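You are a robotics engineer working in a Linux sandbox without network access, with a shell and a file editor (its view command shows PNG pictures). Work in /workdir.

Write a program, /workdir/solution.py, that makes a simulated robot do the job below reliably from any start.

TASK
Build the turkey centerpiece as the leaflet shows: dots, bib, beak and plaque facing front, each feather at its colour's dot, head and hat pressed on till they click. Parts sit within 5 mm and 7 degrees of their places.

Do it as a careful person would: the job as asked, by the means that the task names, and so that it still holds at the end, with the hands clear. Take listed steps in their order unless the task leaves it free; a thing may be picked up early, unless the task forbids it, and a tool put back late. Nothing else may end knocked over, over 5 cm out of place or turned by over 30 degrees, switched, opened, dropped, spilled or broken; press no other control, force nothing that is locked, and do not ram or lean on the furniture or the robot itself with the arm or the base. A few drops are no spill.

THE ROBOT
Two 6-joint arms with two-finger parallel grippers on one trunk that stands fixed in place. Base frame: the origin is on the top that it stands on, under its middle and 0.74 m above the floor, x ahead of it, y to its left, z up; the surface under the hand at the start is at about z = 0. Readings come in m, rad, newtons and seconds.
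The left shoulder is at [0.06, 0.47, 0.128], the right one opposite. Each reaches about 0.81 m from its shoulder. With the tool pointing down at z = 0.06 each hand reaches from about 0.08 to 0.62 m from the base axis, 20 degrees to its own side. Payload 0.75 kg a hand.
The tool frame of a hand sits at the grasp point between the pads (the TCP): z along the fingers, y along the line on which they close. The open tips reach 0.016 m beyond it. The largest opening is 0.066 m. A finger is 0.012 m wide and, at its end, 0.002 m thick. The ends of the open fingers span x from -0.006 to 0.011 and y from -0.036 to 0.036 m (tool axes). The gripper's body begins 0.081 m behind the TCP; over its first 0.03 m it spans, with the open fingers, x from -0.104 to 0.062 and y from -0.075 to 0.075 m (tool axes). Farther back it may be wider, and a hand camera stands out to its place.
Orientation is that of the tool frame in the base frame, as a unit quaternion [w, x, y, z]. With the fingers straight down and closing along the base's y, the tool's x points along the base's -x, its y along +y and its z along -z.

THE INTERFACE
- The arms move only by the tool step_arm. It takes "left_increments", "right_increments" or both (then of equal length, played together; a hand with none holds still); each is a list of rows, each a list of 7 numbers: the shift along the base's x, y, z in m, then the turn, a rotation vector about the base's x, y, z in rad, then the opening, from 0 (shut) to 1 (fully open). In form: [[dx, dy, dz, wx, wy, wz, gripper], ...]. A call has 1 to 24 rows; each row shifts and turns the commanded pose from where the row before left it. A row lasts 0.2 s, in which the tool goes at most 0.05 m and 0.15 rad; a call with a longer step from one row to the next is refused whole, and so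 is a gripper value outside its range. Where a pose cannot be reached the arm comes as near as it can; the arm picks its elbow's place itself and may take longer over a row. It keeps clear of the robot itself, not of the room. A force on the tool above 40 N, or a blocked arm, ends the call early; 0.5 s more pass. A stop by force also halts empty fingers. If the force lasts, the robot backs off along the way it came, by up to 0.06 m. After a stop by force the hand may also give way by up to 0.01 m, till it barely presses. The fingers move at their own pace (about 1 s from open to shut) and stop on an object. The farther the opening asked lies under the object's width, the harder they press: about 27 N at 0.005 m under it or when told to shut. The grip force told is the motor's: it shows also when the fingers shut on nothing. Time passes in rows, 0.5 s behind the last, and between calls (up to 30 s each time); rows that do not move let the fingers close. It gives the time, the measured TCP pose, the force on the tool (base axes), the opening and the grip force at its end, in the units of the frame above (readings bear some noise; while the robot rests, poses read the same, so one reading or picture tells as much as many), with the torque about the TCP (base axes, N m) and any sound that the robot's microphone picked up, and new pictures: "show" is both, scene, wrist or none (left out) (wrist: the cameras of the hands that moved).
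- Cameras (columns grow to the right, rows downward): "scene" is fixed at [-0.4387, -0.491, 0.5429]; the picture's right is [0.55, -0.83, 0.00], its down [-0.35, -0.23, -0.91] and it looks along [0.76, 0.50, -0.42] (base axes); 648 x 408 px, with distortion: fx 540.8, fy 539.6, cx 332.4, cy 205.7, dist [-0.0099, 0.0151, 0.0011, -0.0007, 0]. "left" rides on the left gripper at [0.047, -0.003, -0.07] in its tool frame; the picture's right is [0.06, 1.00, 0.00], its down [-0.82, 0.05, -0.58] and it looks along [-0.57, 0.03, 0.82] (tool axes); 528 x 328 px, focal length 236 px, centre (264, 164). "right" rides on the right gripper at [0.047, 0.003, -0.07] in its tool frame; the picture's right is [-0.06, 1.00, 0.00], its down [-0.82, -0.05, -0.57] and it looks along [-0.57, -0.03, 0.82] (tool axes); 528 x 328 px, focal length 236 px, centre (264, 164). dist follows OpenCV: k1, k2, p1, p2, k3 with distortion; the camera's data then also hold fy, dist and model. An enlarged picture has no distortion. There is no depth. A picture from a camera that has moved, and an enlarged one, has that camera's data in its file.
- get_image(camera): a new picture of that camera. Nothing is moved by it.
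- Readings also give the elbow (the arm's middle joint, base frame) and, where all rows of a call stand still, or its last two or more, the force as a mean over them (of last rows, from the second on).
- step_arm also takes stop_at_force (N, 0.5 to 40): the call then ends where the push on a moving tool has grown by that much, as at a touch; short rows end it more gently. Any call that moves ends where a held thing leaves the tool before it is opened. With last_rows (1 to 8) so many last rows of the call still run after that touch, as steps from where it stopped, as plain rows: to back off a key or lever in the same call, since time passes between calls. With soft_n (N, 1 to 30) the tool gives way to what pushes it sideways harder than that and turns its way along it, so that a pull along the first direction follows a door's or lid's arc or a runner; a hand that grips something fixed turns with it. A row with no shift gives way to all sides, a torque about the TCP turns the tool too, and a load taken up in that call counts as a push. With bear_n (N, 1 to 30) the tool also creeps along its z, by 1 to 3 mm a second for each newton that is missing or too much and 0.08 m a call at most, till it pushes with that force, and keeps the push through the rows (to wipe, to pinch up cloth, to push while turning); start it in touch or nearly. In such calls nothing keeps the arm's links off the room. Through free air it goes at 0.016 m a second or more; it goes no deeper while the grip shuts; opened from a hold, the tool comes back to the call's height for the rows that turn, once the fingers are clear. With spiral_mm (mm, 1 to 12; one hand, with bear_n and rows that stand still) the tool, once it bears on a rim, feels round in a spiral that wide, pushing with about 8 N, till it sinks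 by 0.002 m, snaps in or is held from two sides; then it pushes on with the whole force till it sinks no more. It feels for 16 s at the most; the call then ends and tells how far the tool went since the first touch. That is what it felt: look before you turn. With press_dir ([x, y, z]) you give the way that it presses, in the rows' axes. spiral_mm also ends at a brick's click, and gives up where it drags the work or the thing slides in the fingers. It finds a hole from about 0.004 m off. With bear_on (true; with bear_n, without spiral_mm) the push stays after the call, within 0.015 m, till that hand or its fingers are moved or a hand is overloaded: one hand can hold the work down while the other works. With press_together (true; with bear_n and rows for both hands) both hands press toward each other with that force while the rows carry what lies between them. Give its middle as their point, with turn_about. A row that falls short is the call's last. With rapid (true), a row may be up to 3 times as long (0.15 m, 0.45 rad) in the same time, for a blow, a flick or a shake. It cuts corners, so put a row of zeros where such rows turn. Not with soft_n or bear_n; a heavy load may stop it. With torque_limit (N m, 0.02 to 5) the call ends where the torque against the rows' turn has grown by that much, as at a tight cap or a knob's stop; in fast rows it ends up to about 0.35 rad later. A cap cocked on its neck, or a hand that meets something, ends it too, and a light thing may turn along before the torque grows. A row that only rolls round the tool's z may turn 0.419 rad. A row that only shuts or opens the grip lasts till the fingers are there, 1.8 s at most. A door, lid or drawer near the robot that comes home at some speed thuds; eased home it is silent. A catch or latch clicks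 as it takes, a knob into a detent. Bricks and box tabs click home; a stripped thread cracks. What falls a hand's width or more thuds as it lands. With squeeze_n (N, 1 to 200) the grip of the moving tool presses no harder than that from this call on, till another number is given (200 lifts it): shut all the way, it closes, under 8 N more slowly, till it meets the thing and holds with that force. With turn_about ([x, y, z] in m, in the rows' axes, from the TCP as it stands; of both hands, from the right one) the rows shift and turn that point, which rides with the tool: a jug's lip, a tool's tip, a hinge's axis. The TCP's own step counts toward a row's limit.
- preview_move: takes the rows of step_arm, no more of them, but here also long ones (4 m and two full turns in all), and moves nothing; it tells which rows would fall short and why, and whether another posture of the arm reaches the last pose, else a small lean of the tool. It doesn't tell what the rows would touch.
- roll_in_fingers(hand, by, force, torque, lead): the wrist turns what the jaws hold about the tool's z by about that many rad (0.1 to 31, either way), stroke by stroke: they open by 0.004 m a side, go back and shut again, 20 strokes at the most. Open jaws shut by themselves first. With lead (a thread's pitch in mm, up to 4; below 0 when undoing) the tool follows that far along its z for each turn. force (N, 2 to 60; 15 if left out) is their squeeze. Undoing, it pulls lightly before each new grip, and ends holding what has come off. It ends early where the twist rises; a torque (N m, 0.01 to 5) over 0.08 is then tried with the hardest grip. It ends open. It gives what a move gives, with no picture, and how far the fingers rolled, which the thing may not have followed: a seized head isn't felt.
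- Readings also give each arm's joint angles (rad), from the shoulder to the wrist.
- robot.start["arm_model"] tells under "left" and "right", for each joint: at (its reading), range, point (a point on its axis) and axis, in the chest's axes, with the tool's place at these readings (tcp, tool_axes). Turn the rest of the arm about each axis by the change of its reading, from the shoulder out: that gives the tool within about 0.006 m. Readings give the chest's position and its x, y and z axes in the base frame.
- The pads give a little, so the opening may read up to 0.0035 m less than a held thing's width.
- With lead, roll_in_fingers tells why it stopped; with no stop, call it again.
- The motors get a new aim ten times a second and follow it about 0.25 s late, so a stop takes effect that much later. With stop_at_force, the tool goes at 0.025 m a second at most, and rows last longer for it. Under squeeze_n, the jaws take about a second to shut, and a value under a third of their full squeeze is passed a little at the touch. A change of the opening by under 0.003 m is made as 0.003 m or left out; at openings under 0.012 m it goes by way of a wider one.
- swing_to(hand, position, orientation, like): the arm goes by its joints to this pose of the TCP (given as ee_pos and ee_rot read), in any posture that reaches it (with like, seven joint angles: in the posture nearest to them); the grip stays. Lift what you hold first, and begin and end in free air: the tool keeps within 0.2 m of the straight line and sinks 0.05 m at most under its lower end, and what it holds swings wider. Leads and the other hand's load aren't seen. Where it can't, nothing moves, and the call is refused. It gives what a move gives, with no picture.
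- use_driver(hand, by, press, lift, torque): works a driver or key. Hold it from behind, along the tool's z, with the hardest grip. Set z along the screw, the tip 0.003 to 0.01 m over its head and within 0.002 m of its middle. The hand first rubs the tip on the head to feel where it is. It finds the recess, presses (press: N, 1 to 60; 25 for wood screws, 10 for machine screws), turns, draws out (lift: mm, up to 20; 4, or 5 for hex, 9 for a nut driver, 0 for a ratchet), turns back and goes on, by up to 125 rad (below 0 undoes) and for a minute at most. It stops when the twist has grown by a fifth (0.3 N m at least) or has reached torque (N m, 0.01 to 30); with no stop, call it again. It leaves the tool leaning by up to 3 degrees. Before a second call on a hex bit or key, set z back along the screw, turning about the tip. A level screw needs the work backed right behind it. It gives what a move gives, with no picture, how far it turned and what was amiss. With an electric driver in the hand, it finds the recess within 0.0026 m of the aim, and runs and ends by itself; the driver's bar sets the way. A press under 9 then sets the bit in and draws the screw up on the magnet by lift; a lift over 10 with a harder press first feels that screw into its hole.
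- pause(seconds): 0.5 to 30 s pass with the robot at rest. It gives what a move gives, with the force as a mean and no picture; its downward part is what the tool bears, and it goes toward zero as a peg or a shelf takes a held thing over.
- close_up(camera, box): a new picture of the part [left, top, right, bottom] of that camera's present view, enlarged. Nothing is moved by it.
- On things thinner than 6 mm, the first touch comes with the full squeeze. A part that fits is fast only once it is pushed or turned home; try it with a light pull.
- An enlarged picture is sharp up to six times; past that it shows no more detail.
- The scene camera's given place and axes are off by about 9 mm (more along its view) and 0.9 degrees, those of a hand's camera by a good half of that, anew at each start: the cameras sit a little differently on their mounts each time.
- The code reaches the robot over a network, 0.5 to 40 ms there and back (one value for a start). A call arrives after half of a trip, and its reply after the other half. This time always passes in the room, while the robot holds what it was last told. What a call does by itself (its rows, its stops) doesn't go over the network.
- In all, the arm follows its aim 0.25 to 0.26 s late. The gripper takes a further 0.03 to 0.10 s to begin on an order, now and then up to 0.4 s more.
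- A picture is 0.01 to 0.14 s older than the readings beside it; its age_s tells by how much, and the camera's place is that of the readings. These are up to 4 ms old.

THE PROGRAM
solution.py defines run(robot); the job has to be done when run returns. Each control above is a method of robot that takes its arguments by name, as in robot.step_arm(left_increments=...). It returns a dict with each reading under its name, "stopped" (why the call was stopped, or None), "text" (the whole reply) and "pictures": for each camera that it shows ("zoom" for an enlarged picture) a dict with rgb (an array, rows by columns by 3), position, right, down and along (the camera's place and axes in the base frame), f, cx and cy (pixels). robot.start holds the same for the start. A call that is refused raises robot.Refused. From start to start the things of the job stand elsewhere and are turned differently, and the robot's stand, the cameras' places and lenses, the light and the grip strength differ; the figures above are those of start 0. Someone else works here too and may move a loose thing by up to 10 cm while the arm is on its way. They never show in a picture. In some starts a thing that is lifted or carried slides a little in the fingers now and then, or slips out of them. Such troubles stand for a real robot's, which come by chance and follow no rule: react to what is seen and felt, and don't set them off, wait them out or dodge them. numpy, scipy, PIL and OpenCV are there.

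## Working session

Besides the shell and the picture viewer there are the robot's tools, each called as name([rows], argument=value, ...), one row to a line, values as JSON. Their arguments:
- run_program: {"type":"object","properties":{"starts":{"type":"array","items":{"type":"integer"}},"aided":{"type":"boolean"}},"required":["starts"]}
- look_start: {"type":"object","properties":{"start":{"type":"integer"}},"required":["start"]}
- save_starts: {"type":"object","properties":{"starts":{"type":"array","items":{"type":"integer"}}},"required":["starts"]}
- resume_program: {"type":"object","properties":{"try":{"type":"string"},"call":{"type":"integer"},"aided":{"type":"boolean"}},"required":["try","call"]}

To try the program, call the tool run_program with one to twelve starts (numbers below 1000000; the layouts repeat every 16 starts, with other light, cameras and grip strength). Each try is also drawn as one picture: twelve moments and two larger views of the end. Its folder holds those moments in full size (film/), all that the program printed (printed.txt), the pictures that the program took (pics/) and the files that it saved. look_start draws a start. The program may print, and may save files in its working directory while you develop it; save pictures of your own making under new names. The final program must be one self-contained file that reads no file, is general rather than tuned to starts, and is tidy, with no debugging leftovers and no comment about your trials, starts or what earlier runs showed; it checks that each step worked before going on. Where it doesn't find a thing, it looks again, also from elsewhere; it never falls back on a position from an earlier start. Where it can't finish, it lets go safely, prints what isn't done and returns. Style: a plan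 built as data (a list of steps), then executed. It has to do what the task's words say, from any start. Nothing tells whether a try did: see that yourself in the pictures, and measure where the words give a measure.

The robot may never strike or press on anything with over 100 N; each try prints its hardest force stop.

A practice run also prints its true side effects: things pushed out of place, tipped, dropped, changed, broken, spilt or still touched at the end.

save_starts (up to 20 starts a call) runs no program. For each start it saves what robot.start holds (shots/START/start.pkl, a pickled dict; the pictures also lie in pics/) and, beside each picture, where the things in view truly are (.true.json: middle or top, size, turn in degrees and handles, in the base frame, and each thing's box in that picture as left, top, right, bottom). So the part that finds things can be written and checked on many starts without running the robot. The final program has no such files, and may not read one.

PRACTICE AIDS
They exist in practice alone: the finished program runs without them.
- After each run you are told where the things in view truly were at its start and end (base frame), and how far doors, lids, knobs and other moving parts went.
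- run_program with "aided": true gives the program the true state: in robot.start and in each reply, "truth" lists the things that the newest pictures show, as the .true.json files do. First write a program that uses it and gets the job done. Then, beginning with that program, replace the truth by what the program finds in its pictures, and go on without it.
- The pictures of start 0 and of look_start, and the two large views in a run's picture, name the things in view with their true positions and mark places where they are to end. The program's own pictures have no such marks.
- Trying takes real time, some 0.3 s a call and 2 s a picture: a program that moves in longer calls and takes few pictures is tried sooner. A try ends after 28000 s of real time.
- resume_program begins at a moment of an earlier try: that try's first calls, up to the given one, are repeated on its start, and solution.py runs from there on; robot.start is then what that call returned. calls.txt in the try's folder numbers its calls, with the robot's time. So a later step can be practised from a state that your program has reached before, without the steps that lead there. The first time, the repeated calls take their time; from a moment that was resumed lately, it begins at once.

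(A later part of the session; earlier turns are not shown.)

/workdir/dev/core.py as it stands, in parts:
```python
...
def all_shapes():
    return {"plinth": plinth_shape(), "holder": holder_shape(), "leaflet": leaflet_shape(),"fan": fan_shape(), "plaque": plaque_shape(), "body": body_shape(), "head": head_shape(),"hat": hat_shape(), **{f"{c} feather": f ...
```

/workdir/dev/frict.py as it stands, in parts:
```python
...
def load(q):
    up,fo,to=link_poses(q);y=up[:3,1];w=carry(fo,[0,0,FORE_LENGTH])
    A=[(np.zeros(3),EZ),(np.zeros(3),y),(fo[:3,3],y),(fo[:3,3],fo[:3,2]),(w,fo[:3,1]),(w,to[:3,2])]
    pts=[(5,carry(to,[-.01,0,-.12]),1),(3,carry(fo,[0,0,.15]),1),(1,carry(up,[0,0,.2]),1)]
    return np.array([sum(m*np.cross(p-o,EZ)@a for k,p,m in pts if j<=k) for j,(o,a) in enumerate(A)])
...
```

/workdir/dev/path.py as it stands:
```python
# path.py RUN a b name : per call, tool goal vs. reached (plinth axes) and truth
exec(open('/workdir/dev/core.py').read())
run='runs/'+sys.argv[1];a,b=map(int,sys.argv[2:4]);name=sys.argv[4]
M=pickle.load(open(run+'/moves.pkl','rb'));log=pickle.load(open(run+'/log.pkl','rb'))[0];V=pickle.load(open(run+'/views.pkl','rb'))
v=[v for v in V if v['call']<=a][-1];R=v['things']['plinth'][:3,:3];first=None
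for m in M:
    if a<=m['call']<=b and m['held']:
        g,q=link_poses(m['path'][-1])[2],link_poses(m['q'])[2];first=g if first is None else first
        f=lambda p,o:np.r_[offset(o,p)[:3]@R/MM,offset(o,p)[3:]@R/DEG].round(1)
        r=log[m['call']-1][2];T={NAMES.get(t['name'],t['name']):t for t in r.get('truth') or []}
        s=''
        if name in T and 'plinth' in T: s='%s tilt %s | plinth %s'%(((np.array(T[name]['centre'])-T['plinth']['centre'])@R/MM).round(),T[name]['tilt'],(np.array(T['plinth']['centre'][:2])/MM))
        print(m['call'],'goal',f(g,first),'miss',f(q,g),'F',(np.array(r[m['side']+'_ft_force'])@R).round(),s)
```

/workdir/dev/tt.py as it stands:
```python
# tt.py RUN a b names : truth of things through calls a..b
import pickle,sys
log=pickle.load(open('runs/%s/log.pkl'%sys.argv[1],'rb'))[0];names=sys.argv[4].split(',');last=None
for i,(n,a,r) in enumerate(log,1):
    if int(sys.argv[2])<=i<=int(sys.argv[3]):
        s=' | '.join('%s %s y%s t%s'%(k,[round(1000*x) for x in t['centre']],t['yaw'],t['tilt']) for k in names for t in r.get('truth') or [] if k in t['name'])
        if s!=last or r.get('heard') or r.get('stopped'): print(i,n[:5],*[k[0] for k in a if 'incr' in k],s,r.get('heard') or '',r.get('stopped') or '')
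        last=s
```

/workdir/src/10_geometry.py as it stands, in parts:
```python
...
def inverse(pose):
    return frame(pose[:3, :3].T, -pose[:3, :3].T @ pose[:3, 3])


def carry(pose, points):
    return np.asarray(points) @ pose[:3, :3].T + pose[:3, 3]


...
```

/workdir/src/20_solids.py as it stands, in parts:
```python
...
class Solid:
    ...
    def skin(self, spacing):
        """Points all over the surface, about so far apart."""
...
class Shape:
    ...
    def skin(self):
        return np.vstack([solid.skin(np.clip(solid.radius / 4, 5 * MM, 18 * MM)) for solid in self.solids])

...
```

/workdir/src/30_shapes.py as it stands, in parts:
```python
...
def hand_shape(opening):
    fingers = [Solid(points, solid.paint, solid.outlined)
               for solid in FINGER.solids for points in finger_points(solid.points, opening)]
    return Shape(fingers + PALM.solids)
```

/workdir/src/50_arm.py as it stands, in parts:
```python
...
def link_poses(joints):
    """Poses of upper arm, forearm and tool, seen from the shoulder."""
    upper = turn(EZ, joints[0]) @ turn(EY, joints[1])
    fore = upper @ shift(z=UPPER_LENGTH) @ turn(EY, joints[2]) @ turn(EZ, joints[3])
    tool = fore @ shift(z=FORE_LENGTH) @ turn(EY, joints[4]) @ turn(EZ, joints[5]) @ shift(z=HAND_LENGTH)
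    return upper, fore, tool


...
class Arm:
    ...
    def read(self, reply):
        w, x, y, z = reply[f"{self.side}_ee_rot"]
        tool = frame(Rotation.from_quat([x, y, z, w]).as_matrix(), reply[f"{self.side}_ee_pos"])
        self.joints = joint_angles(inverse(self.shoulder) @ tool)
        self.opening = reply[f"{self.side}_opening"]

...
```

```bash
cd /workdir && python3 - <<'E'
import pickle,numpy as np
np.set_printoptions(precision=0,suppress=True,linewidth=200)
M=pickle.load(open('runs/026_start30/moves.pkl','rb'))
last=0
for m in M:
    if m['side']=='left':
        s=abs(m['sag']).max()
        if abs(s-last)>0.01 or m['call'] in(457,458,474,490,510,511): print(m['call'],m['sag']*1000,(m['q']-m['path'][-1])*1000,m['touching'],m['held'],np.round(m['path'][-1]*100));last=s
L=pickle.load(open('runs/026_start30/log.pkl','rb'))[0]
for i in range(455,461): print(i,L[i-1][0],{k:v for k,v in L[i-1][2].items() if k in('stopped','heard','t')},len(L[i-1][1].get('left_increments',[])))
E
sed -n 455,460p runs/026_start30/calls.txt | cut -c1-400
```

```text
91 [  1.   3. -12.   1.   3.   3.] [ 4.  0.  0. -3.  0.  6.] False None [-73.  37.  86.  19. 134. 253.]
457 [ 2. -6. -5. -2.  6.  1.] [ 3. -9.  8. -2.  1. -2.] True body [-105.   90.   69.   -5.  171.  120.]
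458 [ 2. -6. -5. -2.  6.  1.] [-21. -23.  -2. -10.   2. -15.] True body [-97.  69. 106. -18. 139. 133.]
474 [  4.   0. -12.  -1.   9.   3.] [-33. -27. -11. -15.   5. -16.] True body [-93.  68. 108. -28. 137. 143.]
490 [  3.   2. -11.  -2.   4.   2.] [-18. -36. -14. -17.   4. -19.] True body [-90.  69. 109. -37. 138. 151.]
499 [0. 0. 0. 0. 0. 0.] [-2.  0. -1. -1.  5. -0.] False body [-95.  79.  80. -21. 169. 134.]
510 [ 0. -1.  1. -1. -1. -0.] [ 4. -0. -1. -1.  7. -1.] True body [-97.  86.  77. -23. 165. 134.]
511 [ 0. -1.  1. -1. -1. -0.] [ 2. -2.  0. -1.  1. -1.] True body [-89.  69. 110. -38. 138. 153.]
455 step_arm {'stopped': None, 't': 1024.1} 5
456 step_arm {'stopped': None, 't': 1025.5} 4
457 step_arm {'stopped': None, 't': 1028.0} 9
458 step_arm {'stopped': None, 't': 1031.7} 16
459 step_arm {'stopped': None, 't': 1034.6} 12
460 step_arm {'stopped': None, 't': 1036.4} 6
455 1024.1 s step_arm
456 1025.5 s step_arm
457 1028.0 s step_arm
458 1031.7 s step_arm
459 1034.6 s step_arm
460 1036.4 s step_arm
```

```bash
cd /workdir && python3 - <<'E'
import pickle,numpy as np
np.set_printoptions(precision=1,suppress=True,linewidth=200)
L=pickle.load(open('runs/026_start30/log.pkl','rb'))[0]
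for i in (456,457,458,459,460,473,474,475,476,489,490,491,492,510,511):
    r=L[i-1][2]
    T={t['name']:t for t in r.get('truth') or []}
    print(i,'R',np.array(r['right_ee_pos'])*1000,r['right_ft_force'],'L',np.array(r['left_ee_pos'])*1000,np.array(r['left_torque']),'elb',np.array(r['left_elbow'])*1000,[ (n[:3],[round(1000*x) for x in t['centre']],t['tilt']) for n,t in T.items() if n.split()[0] in('yellow','green','orange','tail')])
E
cat dev/core.py | head -60; cat dev/near.py
```

```text
456 R [169.7 -42.3 173.5] [-0.7, 1.8, 0.0] L [311.3  35.5 125.5] [0.1 0.1 0. ] elb [179.8 269.8 325.9] [('tai', [279, 93, 62], 0), ('ora', [247, 73, 133], 23), ('yel', [281, 94, 140], 3), ('gre', [311, 112, 133], 23)]
457 R [169.8 -42.3 173.5] [-0.9, 1.6, -0.6] L [306.7  27.9 120. ] [-0.  -0.1 -0. ] elb [178.8 265.1 320.9] [('tai', [279, 93, 62], 0), ('ora', [247, 73, 133], 23), ('yel', [281, 94, 140], 3), ('gre', [311, 112, 133], 23)]
458 R [169.9 -42.3 173.7] [-1.2, 1.3, -0.6] L [297.9  38.2 126.9] [ 0.4 -0.   0.3] elb [164.  311.2 368. ] [('tai', [278, 95, 62], 5), ('ora', [243, 81, 134], 23), ('yel', [276, 102, 141], 6), ('gre', [307, 119, 134], 23)]
459 R [169.9 -42.4 173.8] [-0.3, 1.1, 0.4] L [298.   36.4 126.6] [1.1 0.2 0.2] elb [164.  311.2 368. ] [('tai', [278, 95, 62], 4), ('ora', [243, 80, 134], 23), ('yel', [277, 102, 141], 5), ('gre', [308, 119, 134], 23)]
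460 R [170.  -42.4 173.8] [-1.0, 2.0, -0.2] L [297.   36.8 135.7] [ 0.1 -0.  -0.1] elb [162.1 313.  369.9] [('tai', [280, 93, 62], 0), ('ora', [248, 72, 134], 23), ('yel', [281, 94, 140], 3), ('gre', [313, 110, 134], 23)]
473 R [445.9 -53.3 156.8] [2.2, 0.8, 0.4] L [307.5  27.9 118.8] [-0.1 -0.1 -0. ] elb [185.  271.9 324.9] [('tai', [280, 93, 62], 0), ('ora', [248, 72, 134], 23), ('yel', [281, 94, 140], 3), ('gre', [313, 110, 134], 23)]
474 R [445.9 -53.3 157. ] [1.7, -0.1, 0.6] L [293.3  34.2 132.1] [ 1.1 -0.   0.5] elb [166.1 317.1 371.2] [('tai', [277, 97, 63], 7), ('ora', [241, 84, 134], 23), ('yel', [274, 107, 140], 8), ('gre', [306, 122, 134], 23)]
475 R [445.9 -53.2 157.2] [1.2, 0.1, -0.6] L [293.   33.1 131.8] [1.4 0.  0.5] elb [166.9 317.1 370.1] [('tai', [278, 97, 63], 7), ('ora', [242, 83, 134], 23), ('yel', [274, 107, 140], 9), ('gre', [306, 122, 134], 23)]
476 R [446.  -53.2 157.2] [0.6, 0.4, -0.6] L [292.3  33.5 134.3] [-0.  -0.1  0. ] elb [165.9 316.9 371. ] [('tai', [278, 95, 63], 5), ('ora', [244, 80, 134], 23), ('yel', [276, 104, 141], 8), ('gre', [308, 118, 134], 23)]
489 R [172.9 -42.  174.7] [0.1, -0.8, -2.0] L [310.1  30.  122.2] [0.3 0.1 0. ] elb [190. 281. 331.] [('tai', [280, 93, 62], 0), ('ora', [248, 72, 133], 23), ('yel', [281, 92, 141], 2), ('gre', [313, 110, 133], 23)]
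490 R [172.8 -41.9 175. ] [0.9, -0.8, -0.8] L [300.8  37.3 138.2] [1.6 0.1 0.3] elb [173. 323. 372.] [('tai', [278, 96, 63], 6), ('ora', [242, 82, 134], 23), ('yel', [276, 108, 140], 10), ('gre', [307, 121, 134], 23)]
491 R [172.8 -41.8 175.2] [0.6, -0.2, -0.6] L [301.1  36.9 138.4] [1.8 0.3 0.4] elb [173.1 323.1 371. ] [('tai', [278, 96, 62], 6), ('ora', [243, 82, 134], 23), ('yel', [276, 107, 140], 10), ('gre', [307, 120, 134], 23)]
492 R [172.7 -41.8 175.2] [0.3, -0.8, -0.1] L [299.1  34.8 139.9] [0.8 0.  0. ] elb [173.2 323.  371.9] [('tai', [278, 96, 63], 6), ('ora', [243, 82, 134], 23), ('yel', [276, 107, 140], 9), ('gre', [307, 120, 134], 23)]
510 R [140.8  10.4 173.8] [-0.7, 0.3, 0.8] L [308.8  29.  118.8] [ 0.3  0.1 -0.1] elb [190.9 279.7 328.2] [('tai', [278, 96, 63], 5), ('ora', [243, 80, 134], 23), ('yel', [273, 103, 141], 7), ('gre', [308, 119, 134], 23)]
511 R [140.7  10.4 173.8] [0.5, 1.8, 0.1] L [309.9  46.5 115.9] [ 0.3  0.1 -0.1] elb [181.9 320.  364.9] [('tai', [277, 97, 63], 7), ('ora', [241, 84, 134], 23), ('yel', [271, 107, 140], 9), ('gre', [306, 122, 134], 23)]
# dev: loads the sources and offers drawing + data helpers
import sys,glob,pickle,json,os,time
for f in sorted(glob.glob('/workdir/src/*.py')): exec(compile(open(f).read(),f,'exec'))
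from PIL import Image
np.set_printoptions(precision=2,suppress=True,linewidth=200)
NAMES = {'turkey plinth':'plinth','tail fan':'fan','turkey body':'body','turkey head':'head','pilgrim hat':'hat','thanks plaque':'plaque','feather holder':'holder','turkey leaflet':'leaflet'}
def draw(view,things,others=(),im=None,col=(0,255,0),scale=1):
    if im is None: im=cv2.resize(np.clip(view.rgb*255,0,255).astype(np.uint8),None,fx=scale,fy=scale,interpolation=cv2.INTER_CUBIC)
    for i,(s,p) in enumerate(things):
        e=visible_edges(view,s,p,[t for j,t in enumerate(things) if j!=i]+list(others),250)
        if e is not None:
            for u in (e.pixels+.5)*scale-.5: cv2.circle(im,tuple(int(x) for x in np.round(u*16)),10,col,-1,cv2.LINE_AA,4)
    return im
def plain(view): return np.clip(view.rgb*255,0,255).astype(np.uint8)
def sheet(ims,out,cols=3,scale=.8,rot=True,labels=None):
    h=max(i.shape[0] for i in ims);w=max(i.shape[1] for i in ims);rows=(len(ims)+cols-1)//cols;M=np.zeros((h*rows,w*cols,3),np.uint8)
    for k,i in enumerate(ims):
        i=np.ascontiguousarray(i[::-1,::-1] if rot else i)
        if labels is not None: cv2.putText(i,str(labels[k]),(4,20),0,.7,(255,255,0),2)
        M[k//cols*h:k//cols*h+i.shape[0],k%cols*w:k%cols*w+i.shape[1]]=i
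    Image.fromarray(M).resize((int(M.shape[1]*scale),int(M.shape[0]*scale)),Image.LANCZOS).save(out)
def load_views(run):
    recs=pickle.load(open(run+'/views.pkl','rb'))
    files=[f for f in sorted(glob.glob(run+'/pics/*.png'),key=lambda f:int(os.path.basename(f).split('_')[0])) if not os.path.basename(f).startswith('000_') and 'scene' not in f]
    assert len(files)>=len(recs),(len(files),len(recs))
    out=[]
    for r,f in zip(recs,files):
        v=View(dict(rgb=np.array(Image.open(f).convert('RGB')),f=r['f'],cx=r['cx'],cy=r['cy']),r['camera'],r['gains']);v.rec=r;v.file=f;out.append(v)
    return out
def arm_parts(r):
    return [p for o,P in r['arms'] for p in zip((hand_shape(round(o,4)),FOREARM,UPPER_ARM),P)]+[(POLE,np.eye(4)),(ARM_BASE,shift(.06,.47)),(ARM_BASE,shift(.06,-.47))]
def all_shapes():
    return {"plinth": plinth_shape(), "holder": holder_shape(), "leaflet": leaflet_shape(),"fan": fan_shape(), "plaque": plaque_shape(), "body": body_shape(), "head": head_shape(),"hat": hat_shape(), **{f"{c} feather": feather_shape(c) for c in COLOURS}}
# near.py PREFIXES: least distances between the two arms' link axes along executed paths
exec(open('/workdir/dev/core.py').read())
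def pts(q,side):
    u,f,t=shift(.06,.47 if side=='left' else -.47,.128)@link_poses(q)
    seg=lambda a,b:np.linspace(a,b,16)
    W=carry(f,.3*EZ);P=carry(t,-.08*EZ)
    return dict(upper=seg(u[:3,3],f[:3,3]),fore=seg(f[:3,3],W),palm=seg(W,P),finger=seg(P,t[:3,3]),cam=carry(t,[[.047,0,-.07]]),back=carry(t,[[-.09,0,-.12]]),rail=carry(t,np.linspace([0,-.075,-.1],[0,.075,-.1],9)))
best={}
for run in sorted(d for p in sys.argv[1:] for d in glob.glob('runs/'+p+'*')):
    M=pickle.load(open(run+'/moves.pkl','rb'));cur={}
    for m in M:
        o='left' if m['side']=='right' else 'right'
        if o in cur:
            B=pts(cur[o],o)
            for q in m['path'][::2]:
                A=pts(q,m['side'])
                for a in A:
                    for b in B:
                        d=cdist(A[a],B[b]).min()
                        if d<.13: best.setdefault(tuple(sorted((a,b))),{}).setdefault((run[5:],m['call']),[]).append(d)
        cur[m['side']]=m['q']
for k,v in sorted(best.items()): print(k,*['%d(%s:%d)'%(1000*d,r.replace('_start','/'),c) for d,(r,c) in sorted((min(x),rc) for rc,x in v.items())[:4]])
exec("log=pickle.load(open('runs/022_start9/log.pkl','rb'))[0]");r=log[236][2]
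def q_of(s):
    w,x,y,z=r[s+'_ee_rot'];return joint_angles(inverse(shift(.06,.47 if s=='left' else -.47,.128))@frame(Rotation.from_quat([x,y,z,w]).as_matrix(),r[s+'_ee_pos']))
A,B=pts(q_of('left'),'left'),pts(q_of('right'),'right')
print('refused:',*['%s-%s %d'%(a,b,1000*cdist(A[a],B[b]).min()) for a in A for b in B if cdist(A[a],B[b]).min()<.13])
```

```bash
cd /workdir && cat > dev/gaps.py <<'E'
# gaps.py RUN calls : nearest approach of the working hand to each known thing
exec(open('/workdir/dev/core.py').read())
run='runs/'+sys.argv[1];V=pickle.load(open(run+'/views.pkl','rb'));M={m['call']:m for m in pickle.load(open(run+'/moves.pkl','rb'))};S=all_shapes()
for c in map(int,sys.argv[2:]):
    m=M[c];v=[v for v in V if v['call']<=c and v['side']==m['side']][-1];k=0 if m['side']=='left' else 1
    op,P=v['arms'][k];T0=P[0]
    for lab,q in(('goal',m['path'][-1]),('at',m['q'])):
        # rough: carry the calibrated pose along
        T=T0@inverse(link_poses(v['joints'])[2])@link_poses(q)[2];out=[]
        for n,p in v['things'].items():
            if n==m['held']: continue
            pts=carry(inverse(T)@p,np.vstack([s.skin(.002) for s in S[n].solids])) if 'feather' in n or n=='fan' else None
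            if pts is None: continue
            for j,s in enumerate(hand_shape(round(op,4)).solids):
                d=(pts@s.planes[:,:3].T+s.planes[:,3]).max(1);i=d.argmin()
                if d[i]<.02: out.append('%s:s%d %.0f@%s'%(n[:3],j,d[i]*1000,(pts[i]*1000).round()))
        print(c,lab,*out)
E
python3 dev/gaps.py 026_start30 457 458 474 490 510 511 513
```

```text
457 goal yel:s4 10@[ 34. -74. -71.]
457 at yel:s4 12@[ 34. -71. -69.]
458 goal ora:s4 15@[-37. -72. -66.] yel:s1 20@[ 26. -50. -30.] yel:s3 18@[ 24. -50. -54.] yel:s4 -5@[  8. -61. -86.] gre:s1 18@[ 36. -48. -29.] gre:s3 13@[ 42. -45. -52.] gre:s4 16@[ 40. -45. -66.]
458 at yel:s1 17@[ 34. -47. -28.] yel:s3 13@[ 35. -45. -51.] yel:s4 4@[ 20. -56. -77.]
474 goal yel:s3 19@[ 17. -51. -56.] yel:s4 -4@[ -3. -62. -85.] gre:s1 18@[ 36. -48. -30.] gre:s3 14@[ 40. -46. -62.] gre:s4 9@[ 32. -47. -72.]
474 at yel:s1 18@[ 36. -48. -30.] yel:s3 15@[ 35. -47. -50.] yel:s4 6@[ 16. -56. -75.]
490 goal yel:s4 -2@[-13. -63. -83.] gre:s1 19@[ 37. -49. -29.] gre:s3 14@[ 33. -46. -91.] gre:s4 2@[ 25. -48. -79.]
490 at yel:s3 18@[ 20. -50. -54.] yel:s4 13@[  4. -59. -68.] gre:s3 14@[ 41. -46. -59.] gre:s4 18@[ 42. -46. -63.]
510 goal yel:s4 7@[ 16. -76. -74.]
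510 at yel:s4 8@[ 15. -75. -73.]
511 goal yel:s4 -2@[-15. -62. -83.] gre:s1 18@[ 36. -49. -30.] gre:s3 13@[ 33. -45. -93.] gre:s4 0@[ 24. -49. -81.]
511 at yel:s3 20@[  7. -52. -55.] yel:s4 -1@[-16. -62. -82.] gre:s1 19@[ 35. -49. -29.] gre:s3 13@[ 32. -45. -92.] gre:s4 0@[ 24. -48. -82.]
513 goal yel:s3 19@[  4. -51. -62.] yel:s4 -8@[-16. -61. -89.] gre:s1 18@[ 36. -48. -29.] gre:s3 13@[ 33. -45. -88.] gre:s4 -4@[ 20. -48. -85.] gre:s7 16@[  34.  -44. -100.]
513 at yel:s3 19@[  5. -51. -59.] yel:s4 -5@[-18. -61. -86.] gre:s1 18@[ 33. -48. -29.] gre:s3 12@[ 32. -44. -93.] gre:s4 -3@[ 21. -48. -84.] gre:s7 18@[ 33. -46. -96.]
```

```bash
cd /workdir && cat > dev/bumps.py <<'E'
# bumps.py PREFIXES: calls at which a thing that is not being worked on moves, by step
import pickle,sys,glob,re,numpy as np
for run in sorted(d for p in sys.argv[1:] for d in glob.glob('runs/'+p+'*')):
    L=pickle.load(open(run+'/log.pkl','rb'))[0]
    steps=[(int(m[1]),m[2]) for m in re.finditer(r'\[(\d+)\] == (.*?) t ',open(run+'/dev.txt').read())]
    last={};out={}
    for i,(n,a,r) in enumerate(L,1):
        st=[s for c,s in steps if c<i][-1]
        for t in r.get('truth') or []:
            k=t['name'].split()[0] if 'feather' in t['name'].split()[-1] else t['name'].split()[-1];c=np.array(t['centre'])*1000
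            if k in last and k not in st and 'turn the' not in st and not('put the' in st and c[2]>80 and k!='holder' and last[k][2]) and not(k=='fan' and 'put the' in st):
                d=np.linalg.norm(c-last[k][0])
                if d>4.5: out.setdefault(st[:22],{}).setdefault(k,[]).append((i,round(d)))
            last[k]=(c,t['tilt'],k not in('plinth','body','head','hat','plaque') and (c[2]>80))
    print(run[5:],*['%s: %s'%(s,' '.join('%s@%d/%d'%(k,*max(x,key=lambda e:e[1])) for k,x in v.items())) for s,v in out.items()],sep=' | ')
E
python3 dev/bumps.py 023 024 025 026 | cut -c1-420
```

```text
023_start1 | learn how the arms and: bottle@34/92 | find the kit: bottle@130/180 | stand the fan in the p: bottle@671/92 | put the yellow feather: bottle@719/180 | put the green feather : bottle@752/92 | put the red feather in: bottle@802/92 | put the purple feather: bottle@834/92 | put the teal feather i: bottle@883/180 | put the pink feather i: bottle@914/180 | stand the body in the : bottle@935/92 | press the head
023_start6 | learn how the arms and: bottle@34/180 | find the kit: bottle@101/92 | look the turkey over: fan@672/5 purple@676/9 red@672/12 orange@672/17 yellow@672/19 green@672/16 teal@672/14 pink@672/9
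023_start7 | learn how the arms and: bottle@1/180 | find the kit: bottle@119/180 | stand the fan in the p: bottle@169/180 | put the yellow feather: bottle@216/92 | put the green feather : bottle@251/92 | put the orange feather: bottle@285/92 | put the red feather in: bottle@331/92 | put the purple feather: bottle@360/92 | put the teal feather i: bottle@396/92 | put the pink feather i: bottle@433/92 | stand the body i
023_start9 | learn how the arms and: bottle@35/180 | find the kit: bottle@102/180 | stand the fan in the p: bottle@173/180 | put the yellow feather: bottle@203/180 | put the red feather in: bottle@307/92 | put the purple feather: bottle@342/92 | put the teal feather i: bottle@377/92 | press the head home: bottle@535/180 | set the hat on: bottle@559/180 | look the turkey over: bottle@662/180
024_start10 | learn how the arms and: bottle@34/92 | find the kit: bottle@100/180 | stand the fan in the p: bottle@158/180 | put the yellow feather: bottle@190/92 | put the red feather in: bottle@325/92 | put the purple feather: bottle@356/92 | put the teal feather i: bottle@390/92 | set the head on: bottle@498/92 | set the hat on: bottle@590/180
024_start11 | learn how the arms and: bottle@32/92 | find the kit: bottle@111/92 | stand the fan in the p: bottle@177/180 | put the yellow feather: bottle@207/180 | put the orange feather: bottle@273/92 | put the red feather in: bottle@303/92 | put the purple feather: bottle@352/180 | put the teal feather i: bottle@384/180 | put the pink feather i: bottle@416/92 | press the head home: bottle@560/92 | set the hat on: 
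024_start12 | find the kit: bottle@102/180 | stand the fan in the p: bottle@161/180 | put the yellow feather: bottle@211/92 | put the green feather : bottle@247/92 | put the orange feather: bottle@278/92 | put the red feather in: bottle@314/180 | put the purple feather: bottle@344/180 | put the teal feather i: bottle@379/180 | put the pink feather i: bottle@412/180 | set the head on: bottle@486/92 | press the head ho
024_start14 | learn how the arms and: bottle@40/180 | find the kit: bottle@128/92 | stand the fan in the p: bottle@174/180 | put the yellow feather: bottle@205/180 | put the orange feather: bottle@270/92 | put the red feather in: bottle@302/92 | put the purple feather: bottle@334/92 | put the teal feather i: bottle@366/92 | put the pink feather i: bottle@399/92 | stand the body in the : bottle@469/180 | set the head 
024_start15 | learn how the arms and: bottle@2/180 | find the kit: bottle@99/180 | stand the fan in the p: bottle@166/180 | put the yellow feather: bottle@197/180 | put the green feather : bottle@231/92 | put the orange feather: bottle@264/92 | put the red feather in: bottle@295/92 | put the purple feather: bottle@341/92 | put the teal feather i: bottle@375/92 | put the pink feather i: bottle@421/92 | stand the body 
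024_start8 | find the kit: bottle@135/180 | stand the fan in the p: bottle@183/92 | put the yellow feather: bottle@231/180 | put the green feather : bottle@265/92 | put the orange feather: bottle@281/92 | put the red feather in: bottle@313/180 | put the purple feather: bottle@347/180 | put the teal feather i: bottle@379/180 | put the pink feather i: bottle@440/92 | press the head home: bottle@542/180 | look the turke
025_start19 | learn how the arms and: bottle@44/92 | find the kit: bottle@97/92 | stand the fan in the p: bottle@177/180 | put the yellow feather: bottle@208/92 | take the hands away: yellow@433/202
025_start20 | learn how the arms and: bottle@32/92 | find the kit: bottle@111/180 body@138/71 | stand the fan in the p: bottle@171/180 | put the yellow feather: bottle@225/92 | put the purple feather: bottle@357/180 | put the teal feather i: bottle@388/180 | put the pink feather i: bottle@423/92 | set the head on: bottle@506/92 | press the head home: bottle@579/180 | set the hat on: bottle@595/180 | press the hat hom
025_start21 | learn how the arms and: bottle@37/92 | find the kit: bottle@103/92 | stand the fan in the p: bottle@164/180 | put the yellow feather: bottle@195/92 | put the orange feather: bottle@287/92 | put the red feather in: bottle@317/92 | put the teal feather i: bottle@394/180 | set the head on: bottle@590/180
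025_start22 | find the kit: bottle@102/92 | stand the fan in the p: bottle@183/92 | put the yellow feather: bottle@213/92 | put the green feather : bottle@247/92 | put the orange feather: bottle@276/92 | stand the body in the : bottle@452/92 | set the hat on: bottle@558/92
025_start23 | learn how the arms and: bottle@1/180 | find the kit: bottle@130/180 | stand the fan in the p: bottle@179/180 | put the yellow feather: bottle@209/92 | put the green feather : bottle@246/92 | put the orange feather: bottle@293/180 | put the red feather in: bottle@327/180 | put the purple feather: bottle@344/92 | put the teal feather i: bottle@374/92 | put the pink feather i: bottle@406/92 | stand the bod
025_start24 | learn how the arms and: bottle@31/92 | find the kit: bottle@103/92 | stand the fan in the p: bottle@164/92 | put the yellow feather: bottle@211/180 | put the green feather : bottle@259/180 | put the orange feather: bottle@277/92 | put the red feather in: bottle@308/180 | put the purple feather: bottle@341/180 | put the teal feather i: bottle@375/180 | put the pink feather i: bottle@421/180 | press the h
025_start25 | learn how the arms and: bottle@33/180 | find the kit: bottle@103/180 | stand the fan in the p: bottle@188/180 | put the yellow feather: bottle@217/180 | put the green feather : bottle@263/92 | put the red feather in: bottle@329/92 | put the purple feather: bottle@361/92 | put the teal feather i: bottle@393/180 | press the head home: bottle@570/92 | set the hat on: bottle@576/92 | press the hat home: bot
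025_start26 | learn how the arms and: bottle@36/180 | find the kit: bottle@105/92 | stand the fan in the p: bottle@163/180 | put the yellow feather: bottle@193/92 | put the teal feather i: bottle@360/92 | put the pink feather i: bottle@394/92 | set the head on: bottle@478/92 | set the hat on: bottle@549/180 | press the hat home: bottle@582/92
025_start27 | learn how the arms and: bottle@34/180 | find the kit: bottle@106/180 | stand the fan in the p: bottle@172/180 | put the yellow feather: bottle@203/92 | put the red feather in: bottle@302/92 | put the pink feather i: bottle@397/92 | press the head home: bottle@517/92 | set the hat on: bottle@548/180 | look the turkey over: bottle@622/92
025_start28 | learn how the arms and: bottle@38/180 | find the kit: bottle@101/180 | stand the fan in the p: bottle@177/180 | put the yellow feather: bottle@226/92 | put the orange feather: bottle@295/92 | put the red feather in: bottle@327/92 | put the purple feather: bottle@359/92 | put the teal feather i: bottle@395/92 | put the pink feather i: bottle@427/92 | set the head on: bottle@499/92 | press the head home: 
026_start19 | learn how the arms and: bottle@44/92 | find the kit: bottle@104/92 | stand the fan in the p: bottle@178/180 | put the yellow feather: bottle@207/92 | put the orange feather: bottle@272/92 | put the red feather in: bottle@308/92 | put the purple feather: bottle@341/92 | put the teal feather i: bottle@372/92 | put the pink feather i: bottle@404/92 | stand the body in the : purple@462/6 red@462/8 orange@46
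026_start21 | learn how the arms and: bottle@37/92 | find the kit: bottle@125/180 | stand the fan in the p: bottle@184/180 | put the yellow feather: bottle@224/92 | put the green feather : bottle@272/92 | put the orange feather: bottle@289/92 | put the red feather in: bottle@323/92 | put the purple feather: bottle@356/92 | put the teal feather i: bottle@387/92 | put the pink feather i: bottle@418/92 | set the head on
026_start29 | learn how the arms and: bottle@59/180 | find the kit: bottle@96/180 | stand the fan in the p: bottle@161/180 | put the yellow feather: bottle@188/180 | put the green feather : bottle@223/92 | put the red feather in: bottle@283/92 | put the purple feather: bottle@315/92 | put the teal feather i: bottle@360/92 | set the head on: bottle@463/92 | set the hat on: bottle@514/180
026_start30 | learn how the arms and: bottle@61/92 | find the kit: bottle@105/92 | stand the fan in the p: bottle@171/92 | put the yellow feather: bottle@200/92 | put the orange feather: bottle@262/92 | put the red feather in: bottle@291/92 | put the purple feather: bottle@323/92 | put the teal feather i: bottle@354/92 | put the pink feather i: bottle@388/92 | stand the body in the : bottle@447/92 red@474/12 orange@4
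026_start31 | learn how the arms and: bottle@32/180 | find the kit: bottle@98/180 | stand the fan in the p: bottle@165/92 | put the yellow feather: bottle@194/92 | put the green feather : bottle@231/92 | put the red feather in: bottle@295/92 | put the purple feather: bottle@329/92
026_start32 | find the kit: bottle@122/180 | stand the fan in the p: bottle@162/92 | put the green feather : bottle@241/92 | put the orange feather: bottle@257/92 | put the red feather in: bottle@290/180 | put the teal feather i: bottle@353/180 | put the pink feather i: bottle@387/92 | stand the body in the : bottle@424/92 | set the head on: bottle@467/92 | set the hat on: bottle@516/180 | look the turkey over: bottl
```

```bash
cd /workdir && sed -i "s/if k in last and k not in st/if k!='bottle' and k in last and k not in st/" dev/bumps.py && python3 dev/bumps.py 023 024 025 026 | grep '|' | cut -c1-330
```

```text
023_start6 | look the turkey over: fan@672/5 purple@676/9 red@672/12 orange@672/17 yellow@672/19 green@672/16 teal@672/14 pink@672/9
025_start19 | take the hands away: yellow@433/202
025_start20 | find the kit: body@138/71
026_start19 | stand the body in the : purple@462/6 red@462/8 orange@469/11 yellow@462/12 green@469/12 teal@462/8 pink@462/6
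026_start30 | stand the body in the : red@474/12 orange@474/14 yellow@490/17 green@474/14 teal@474/10 fan@474/5 purple@474/8 pink@474/8
```

```bash
cd /workdir && python3 dev/tt.py 023_start6 660 690 fan,yellow | cut -c1-200; awk '/== look the turkey/,0' runs/023_start6/dev.txt | cut -c1-150 | head -40; python3 dev/gaps.py 026_start19 461 462 2>&1 | cut -c1-250
```

```text
660 step_ l fan [204, 43, 62] y19.0 t0 | yellow [207, 43, 140] y19.0 t3  
672 step_ r fan [202, 48, 63] y19.0 t8 | yellow [200, 61, 140] y19.0 t11  
675 swing fan [202, 48, 63] y19.0 t8 | yellow [200, 60, 141] y19.0 t11  
676 step_ r fan [204, 43, 62] y19.0 t0 | yellow [206, 45, 141] y19.0 t3  
[619] == look the turkey over t 1370 cpu 64
[624]    plinth sup 0.67 [ 1.1  0.3 -0.2]
[625]    cmp r sup 0.69 0.56 0.57 [-0.2 -0.1 -0.3 -0.3  0.   0.3] UNCOUNTED
[627]    cmp r sup 0.69 0.60 0.58 [ 0.  -0.3  0.2  0.1  0.1  0.2] UNCOUNTED
[629]    cmp r sup 0.85 0.42 0.43 [0. 0. 0. 0. 0. 0.] UNCOUNTED
[632]    cmp r sup 0.72 0.54 0.54 [-0.   0.4 -0.   0.1  0.1 -0.2] UNCOUNTED
[634]    cmp r sup 0.72 0.54 0.56 [ 0.  -0.2  0.2  0.1 -0.  -0.2] UNCOUNTED
[634] !! SETBACK in examine : the fan is gone from its place
[651] !! SETBACK in do : the purple feather is not in the holder
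[658]  identify holder [0.24 0.22] True sup 0.99
[673] !! SETBACK in do : the purple feather is not in the holder
[681]  identify holder [0.24 0.22] True sup 0.98
[693] !! SETBACK in do : the purple feather is not in the holder
[699]  identify holder [0.24 0.22] True sup 0.99
[713] !! SETBACK in do : the purple feather is not in the holder
[721]  identify holder [0.24 0.22] True sup 1.00
[733] !! SETBACK in do : the purple feather is not in the holder
[737] == take the hands away t 1688 cpu 80
[737] VERDICT OK fan 1.2/0/0 yel 2.2/0/3 gre 1.3/0/3 ora 3.7/0/3 red 3.5/0/3 pur 3.7/0/3 tea 1.9/0/3 pin 2.5/0/3 bod 0.6/1/0 hea 0.6/2/0 hat 0.4/0/0 p
[737] cpu 80 s, wall 1368 s
461 goal ora:s4 15@[ 37.  73. -66.] yel:s4 19@[ -9.  86. -62.]
461 at ora:s4 16@[ 40.  72. -65.] yel:s4 20@[ -6.  84. -61.]
462 goal ora:s0 17@[ 35.  46. -29.] ora:s2 12@[ 40.  44. -54.] ora:s4 13@[ 37.  48. -68.] yel:s0 19@[ 21.  50. -31.] yel:s2 18@[ 19.  50. -52.] yel:s4 -3@[  3.  60. -84.] gre:s4 17@[-40.  72. -64.]
462 at ora:s0 17@[ 33.  46. -27.] ora:s2 11@[ 39.  43. -57.] ora:s4 12@[ 36.  43. -69.] yel:s0 19@[ 17.  50. -31.] yel:s2 18@[ 15.  50. -52.] yel:s4 1@[ -1.  60. -80.]
```

```bash
cd /workdir && awk '/== put the purple/,/== take the hands/' runs/026_start31/dev.txt | cut -c1-150 | head -24; python3 dev/path.py 026_start31 325 345 purple | cut -c1-200; grep -h "insert feather" runs/02[3-6]*/dev.txt | awk '{gsub(/[\[\]]/," "); print $11, $4, $7}' | sort | awk '{a[$1]=a[$1]" "($2=="OUT"?"OUT":"") $3} END{for(k in a) print k, a[k]}'
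```

```text
[327] == put the purple feather in at its dot t 718 cpu 37
[334]    recheck sup 0.87 [-1.2  0.4  3.2 -0.8 -0.4 -1.8]
[336]    recheck sup 0.88 [ 0.5 -0.4 -0.5 -0.1 -0.2 -0. ]
[340]  took purple feather left lean 50 op 6.8
[348]    cmp r sup 0.66 0.92 [ 2.4  1.7 -0.9 -3.2  0.5  2.8] 
[351]    cmp r sup 0.57 0.85 [ 0.  -1.6 -1.6  1.1 -0.3  0.5] 
[352]    cmp l sup 0.77 0.50 0.59 [-0.2 -0.4 -0.3  0.5 -0.1 -0.8] UNCOUNTED
[355]  insert feather OUT [ 2.1  1.6 23.3  1.2 -0.5  0.1] purple [113, 24, 98] y-164.0 t60
[358]    plinth sup 0.90 [-0.3 -0.2 -0.2]
[360]    cmp r sup 0.58 0.86 [ 1.4 -1.1  1.5  0.7  0.1  0.8] 
[364]    cmp r sup 0.65 0.93 [-1.2  1.7 -0.9 -0.9  0.1  0.1] 
[365]    cmp l sup 0.36 0.52 0.61 [-0.1 -0.1 -0.   0.  -0.1 -0.5] UNCOUNTED
[371]  insert feather IN [ 4.9  2.7  6.2  1.4 -0.8  0.1] purple [127, 29, 89] y-165.0 t64
[375]    plinth sup 0.88 [ 2.2  0.8 -0.4]
[376]    cmp r sup 0.63 0.93 [-0.4 -1.4  5.1 -0.1  3.5 -0.1] 
[380]    cmp r sup 0.64 0.98 [-0.2  1.1  1.1  0.2 -0.2  0.1] 
[386]    cmp l sup 0.86 0.97 [-0.3  0.5 -0.1  0.8  0.5 -0.3] 
[386]  examine purple feather [-0.9  0.1  6.1  1.   3.9 -0.3] purple [127, 31, 88] y-160.0 t64
[386] !! SETBACK in do : the purple feather does not sit right
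[390] !! SETBACK in do : no hand can carry the purple feather to its place
[392] !! SETBACK in do : no hand can carry the purple feather to its place
[394] !! SETBACK in do : no hand can carry the purple feather to its place
[396] !! SETBACK in do : no hand can carry the purple feather to its place
[398] !! SETBACK in do : no hand can carry the purple feather to its place
341 goal [0. 0. 0. 0. 0. 0.] miss [ 0.5 -0.6 -0.8 -0.   0.4  0.4] F [ 2. -0. -0.] 
344 goal [-369.  -125.5  -23.1   55.6  -40.5  -97.5] miss [-0.5 -0.3  1.9 -0.2 -0.3  0.2] F [-1.  3. -0.] 
345 goal [-362.2 -125.4  -27.2   55.6  -40.4  -97.4] miss [-2.  -0.8  0.8 -0.6  0.1  0.3] F [-2. -2.  1.] 
orange  -0.9 0.2 0.8 0.9 0.9 1. 1.1 1.1 1.1 1.2 1.3 1.3 1.4 1.4 1.4 1.4 1.5 1.5 1.5 1.7 1.8 1.9 2. 2. 2.1 OUT1.8 OUT20.6 OUT26.6
purple  0.4 1. 1.1 1.2 1.2 1.2 1.3 1.3 1.3 1.3 1.3 1.4 1.4 1.4 1.5 1.5 1.5 1.5 1.6 1.7 1.7 1.7 1.8 1.9 6.2 OUT23.2 OUT23.3
red  0.8 0.9 0.9 1.1 1.1 1.2 1.2 1.2 1.2 1.2 1.3 1.3 1.3 1.3 1.3 1.3 1.4 1.4 1.4 1.4 1.5 1.6 1.6 1.9 2.1 OUT1.5
yellow  1.3 1.3 1.4 1.4 1.4 1.5 1.5 1.5 1.5 1.6 1.6 1.7 1.7 1.7 1.7 1.7 1.7 1.8 1.8 1.9 2. 2. 2. 2.1 2.1 OUT1.6 OUT1.6 OUT1.8 OUT2. OUT23.9
pink  0.6 0.6 0.7 0.8 0.9 0.9 0.9 1. 1. 1.1 1.1 1.1 1.1 1.1 1.1 1.2 1.2 1.2 1.3 1.3 1.4 1.4 1.5 1.7 OUT20.1
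teal  0.5 0.7 0.9 1.2 1.2 1.2 1.3 1.3 1.3 1.4 1.4 1.4 1.4 1.5 1.5 1.5 1.5 1.5 1.5 1.6 1.6 1.7 1.7 1.8 OUT20.8
green  0.8 1.2 1.3 1.4 1.4 1.4 1.4 1.4 1.4 1.5 1.5 1.5 1.5 1.5 1.6 1.6 1.7 1.7 1.8 1.8 1.8 1.9 1.9 1.9 2.1
```

```bash
cd /workdir && python3 dev/path.py 026_start31 352 374 "purple feather" | cut -c1-200; grep -h "insert feather OUT" runs/02[3-6]*/dev.txt | cut -c1-110;  grep -h "insert [fbp][aol]" runs/02[3-6]*/dev.txt | awk '{gsub(/[\[\]]/," "); print $3, $4, $7}' | sort | awk '{a[$1]=a[$1]" "($2=="OUT"?"OUT":"") $3} END{for(k in a) print k, a[k]}'
```

```text
353 goal [0. 0. 0. 0. 0. 0.] miss [ 1.   1.4 -0.1  0.2  0.   0.1] F [ 2.  6. -2.] [-115.   58.   87.] tilt 61 | plinth [236.  10.]
354 goal [ 3.4  0.  -2.  -0.   0.   0. ] miss [-0.7 -1.1 -0.7 -0.2 -0.3  0.1] F [-2. -6. -1.] [-113.   55.   84.] tilt 61 | plinth [236.  10.]
355 goal [12.8  0.  -7.6 -0.1  0.   0.2] miss [-6.7  0.2  2.4 -0.7  0.5 -0.9] F [-5. -7.  5.] [-110.   56.   82.] tilt 60 | plinth [236.  10.]
356 goal [-3.9  0.2  0.7 -0.8  0.5 -0.9] miss [ 1.5  0.9 -1.2  0.2 -0.   0. ] F [ 1.  3. -2.] [-119.   56.   86.] tilt 61 | plinth [236.  10.]
357 goal [-3.4 -0.   2.   0.  -0.  -0. ] miss [ 1.3  2.   0.2  0.2  0.1 -0.4] F [ 2.  8. -3.] [-118.   58.   89.] tilt 61 | plinth [236.  10.]
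366 goal [ 0.2  1.1 -0.2  0.2  0.  -0.5] miss [-0.2 -0.   0.9 -0.  -0.1  0.1] F [ 2.  6. -2.] [-116.   56.   87.] tilt 61 | plinth [236.  10.]
367 goal [ 3.6  1.1 -2.2  0.2  0.  -0.4] miss [-1.1 -1.5 -0.4 -0.3  0.2  0.2] F [ 0.  0. -1.] [-113.   55.   84.] tilt 61 | plinth [236.  10.]
368 goal [13.   1.1 -7.8  0.1  0.1 -0.3] miss [ 0.5 -0.7 -0.7 -0.3  0.1  0. ] F [-2. -5. -0.] [-102.   56.   79.] tilt 61 | plinth [236.  10.]
369 goal [ 28.2   0.  -17.2  -0.1   0.1  -0.1] miss [-9.6  0.9  5.6 -0.9  0.4 -1.1] F [-4.  1.  3.] [-97.  57.  76.] tilt 61 | plinth [236.  10.]
370 goal [ 30.4  -1.  -19.3  -0.1   0.1  -0.1] miss [-10.5   2.    4.   -0.5   0.6  -1. ] F [-3.  2.  1.] [-96.  57.  73.] tilt 64 | plinth [237.  10.]
371 goal [ 32.5  -0.6 -21.6  -0.1   0.1  -0. ] miss [-12.8   1.1   5.6  -0.8   0.8  -1.2] F [-7. -6.  7.] [-96.  57.  73.] tilt 64 | plinth [237.  10.]
[309]  insert feather OUT [ 0.1  0.6 20.6  0.5 -0.2  0.1] orange [248, 69, 153] y-148.0 t20
[288]  insert feather OUT [-0.2 -1.8 26.6 -1.1  0.3  0. ] orange [239, 78, 154] y31.0 t18
[304]  insert feather OUT [-2.7 -5.9  1.8 -1.   0.2  0.3] orange [247, 79, 134] y31.0 t21
[321]  insert feather OUT [-4.9 -3.9  1.5 -1.2  0.4 -0.1] red [150, 37, 115] y20.0 t43
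[236]  insert feather OUT [ 0.3 -0.8 23.9 -0.7 -0.1  0.1] yellow [286, 100, 163] y28.0 t1
[252]  insert feather OUT [-0.2 -6.3  1.6 -1.3  0.   0.1] yellow [288, 96, 141] y28.0 t1
[222]  insert feather OUT [-1.2 -6.1  1.8 -1.2  0.2  0.1] yellow [283, 93, 141] y36.0 t1
[224]  insert feather OUT [-0.7 -6.3  2.  -1.1  0.2 -0. ] yellow [286, 89, 141] y31.0 t1
[400]  insert feather OUT [ 1.1 -0.5 20.8 -0.4 -0.1  0.2] teal [353, 135, 129] y30.0 t41
[244]  insert feather OUT [-0.5 -6.   1.6 -1.3  0.1  0.1] yellow [227, 62, 141] y29.0 t0
[340]  insert feather OUT [ 0.4  2.2 23.2  1.2 -0.5  0.2] purple [118, -12, 100] y-165.0 t59
[410]  insert feather OUT [ 0.4  0.1 20.1 -0.4 -0.  -0.2] pink [370, 149, 95] y28.0 t62
[355]  insert feather OUT [ 2.1  1.6 23.3  1.2 -0.5  0.1] purple [113, 24, 98] y-164.0 t60
plaque  1.1 1.1 1.4 1.5 1.5 1.6 1.6 1.6 1.6 1.7 1.7 1.8 1.9 1.9 2. 2.1 2.2 2.4 2.4 2.5 2.7 2.9 3.4 OUT3.6
fan  0.4 0.5 0.5 0.6 0.6 0.6 0.6 0.7 0.7 0.7 0.8 0.8 0.8 0.8 0.8 0.9 0.9 0.9 1. 1. 1. 1.1 1.1 1.2 1.3 1.3
body  1.2 1.2 1.2 1.2 1.3 1.3 1.3 1.3 1.4 1.4 1.4 1.4 1.4 1.5 1.5 1.6 1.7 1.7 1.8 1.8 1.9 2.1 2.2 4. OUT18.1 OUT2.9 OUT22.9 OUT29.1
```

```bash
cd /workdir && cat dev/fake.py | head -70; cat dev/fakeall.sh; cat dev/sub.py
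```

```text
# kinematic stand-in for the robot: catches crashes before a real try
import pickle,sys,os,json,glob,numpy as np
sys.path.insert(0,'/workdir/dev');import kin0
class Fake:
    class Refused(Exception): pass
    def __init__(s,n):
        s.start=pickle.load(open(f'/workdir/shots/{n}/start.pkl','rb'));s.state=dict(s.start);s.g={}
        s.start['truth']=[t for f in glob.glob(f'/workdir/shots/{n}/pics/*.true.json') for t in json.load(open(f))['things']]
    def step_arm(s,**a):
        s.state["t"]=0
        for h in('left','right'):
            rows=a.get(h+'_increments')
            if rows is None: continue
            assert 0<len(rows)<=24
            R=kin0.qR(s.state[h+'_ee_rot']);p=np.array(s.state[h+'_ee_pos'])
            for r in rows:
                assert np.linalg.norm(r[:3])<=.05 and np.linalg.norm(r[3:6])<=.15 and 0<=r[6]<=1
                p=p+r[:3];R=kin0.Rv(r[3:6])@R
            s.state[h+'_ee_rot']=kin0.Rq(R);s.state[h+'_ee_pos']=list(p);s.state[h+'_opening']=.066*rows[-1][6] or max(0,s.state[h+'_opening']-.017) if rows[-1][6] or s.g.get(h) else s.state[h+'_opening'];s.g[h]=rows[-1][6]
        return dict(s.state,heard='snap' if np.random.rand()<.05 else None)
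    def swing_to(s,hand,position,orientation):
        s.state[hand+'_ee_pos']=position;s.state[hand+'_ee_rot']=orientation;return dict(s.state)
    def get_image(s,camera): return dict(pictures=s.start['pictures'])
    def close_up(s,camera,box):
        assert 0<=box[0]<box[2]<=528 and 0<=box[1]<box[3]<=328,box
        return dict(pictures=dict(zoom=s.start['pictures'][camera]))
if __name__=='__main__':
    D='/tmp/fake/'+sys.argv[1];os.makedirs(D,exist_ok=True);os.chdir(D);G={}
    exec(compile(open('/workdir/solution.py').read(),'solution.py','exec'),G)
    def fit(view,shape,pose,cov,others=(),rounds=4): return G['Fit'](pose,cov*.01,cov*.01,1.)
    G['LOAD_DROOP']=G['LOAD_DROOP']*0;G['fit']=fit;G['Room'].white_balance=lambda s,v:np.ones(3)
    def find(room,t,views): t.put(G['true_pose'](t.name) if t.name in G['DEV']['truth'] else {'holder':G['shift'](.3,.36),'leaflet':G['shift'](.6,.3)@G['turn'](G['EZ'],-1.5)}.get(t.name,G['shift'](.1,-.3)))
    G['find']=find;G['find_feathers']=lambda room,fs:[f.put(G['true_pose'](f.name) if f.name in G['DEV']['truth'] else room.things['holder'].pose@G['shift'](*G['HOLDER_SLOTS'][k],.006),room.things['holder']) for k,f in enumerate(fs)]
    G['face_front']=lambda v,s,p,o,c:(p,False)
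    G['run'](Fake(int(sys.argv[1])))
#!/bin/bash
# kinematic dry runs of all layouts, summarised
cd /workdir; seq ${1:-0} ${2:-15} | xargs -P2 -I{} sh -c 'python3 dev/fake.py {} > /tmp/fake_{}.out 2>&1'
for s in $(seq ${1:-0} ${2:-15}); do echo "$s: $(grep -h 'slide' /tmp/fake/$s/dev.txt | sed 's/.*slide//' | tr '\n' ';' | cut -c1-90) leans $(grep took /tmp/fake/$s/dev.txt | awk '{for(i=1;i<=NF;i++) if($i=="lean") printf "%s%s ",substr($(i-1),1,1),$(i+1)}') $(tail -1 /tmp/fake/$s/dev.txt)"; grep -hv '^BAD\|^The turkey\|click home' /tmp/fake_$s.out | cut -c1-130 | uniq -c | head -4; done
def sub(p,*pairs):
    s=open(p).read()
    for a,b in zip(pairs[::2],pairs[1::2]):
        assert a in s,(p,a);s=s.replace(a,b,1)
    open(p,'w').write(s)
```

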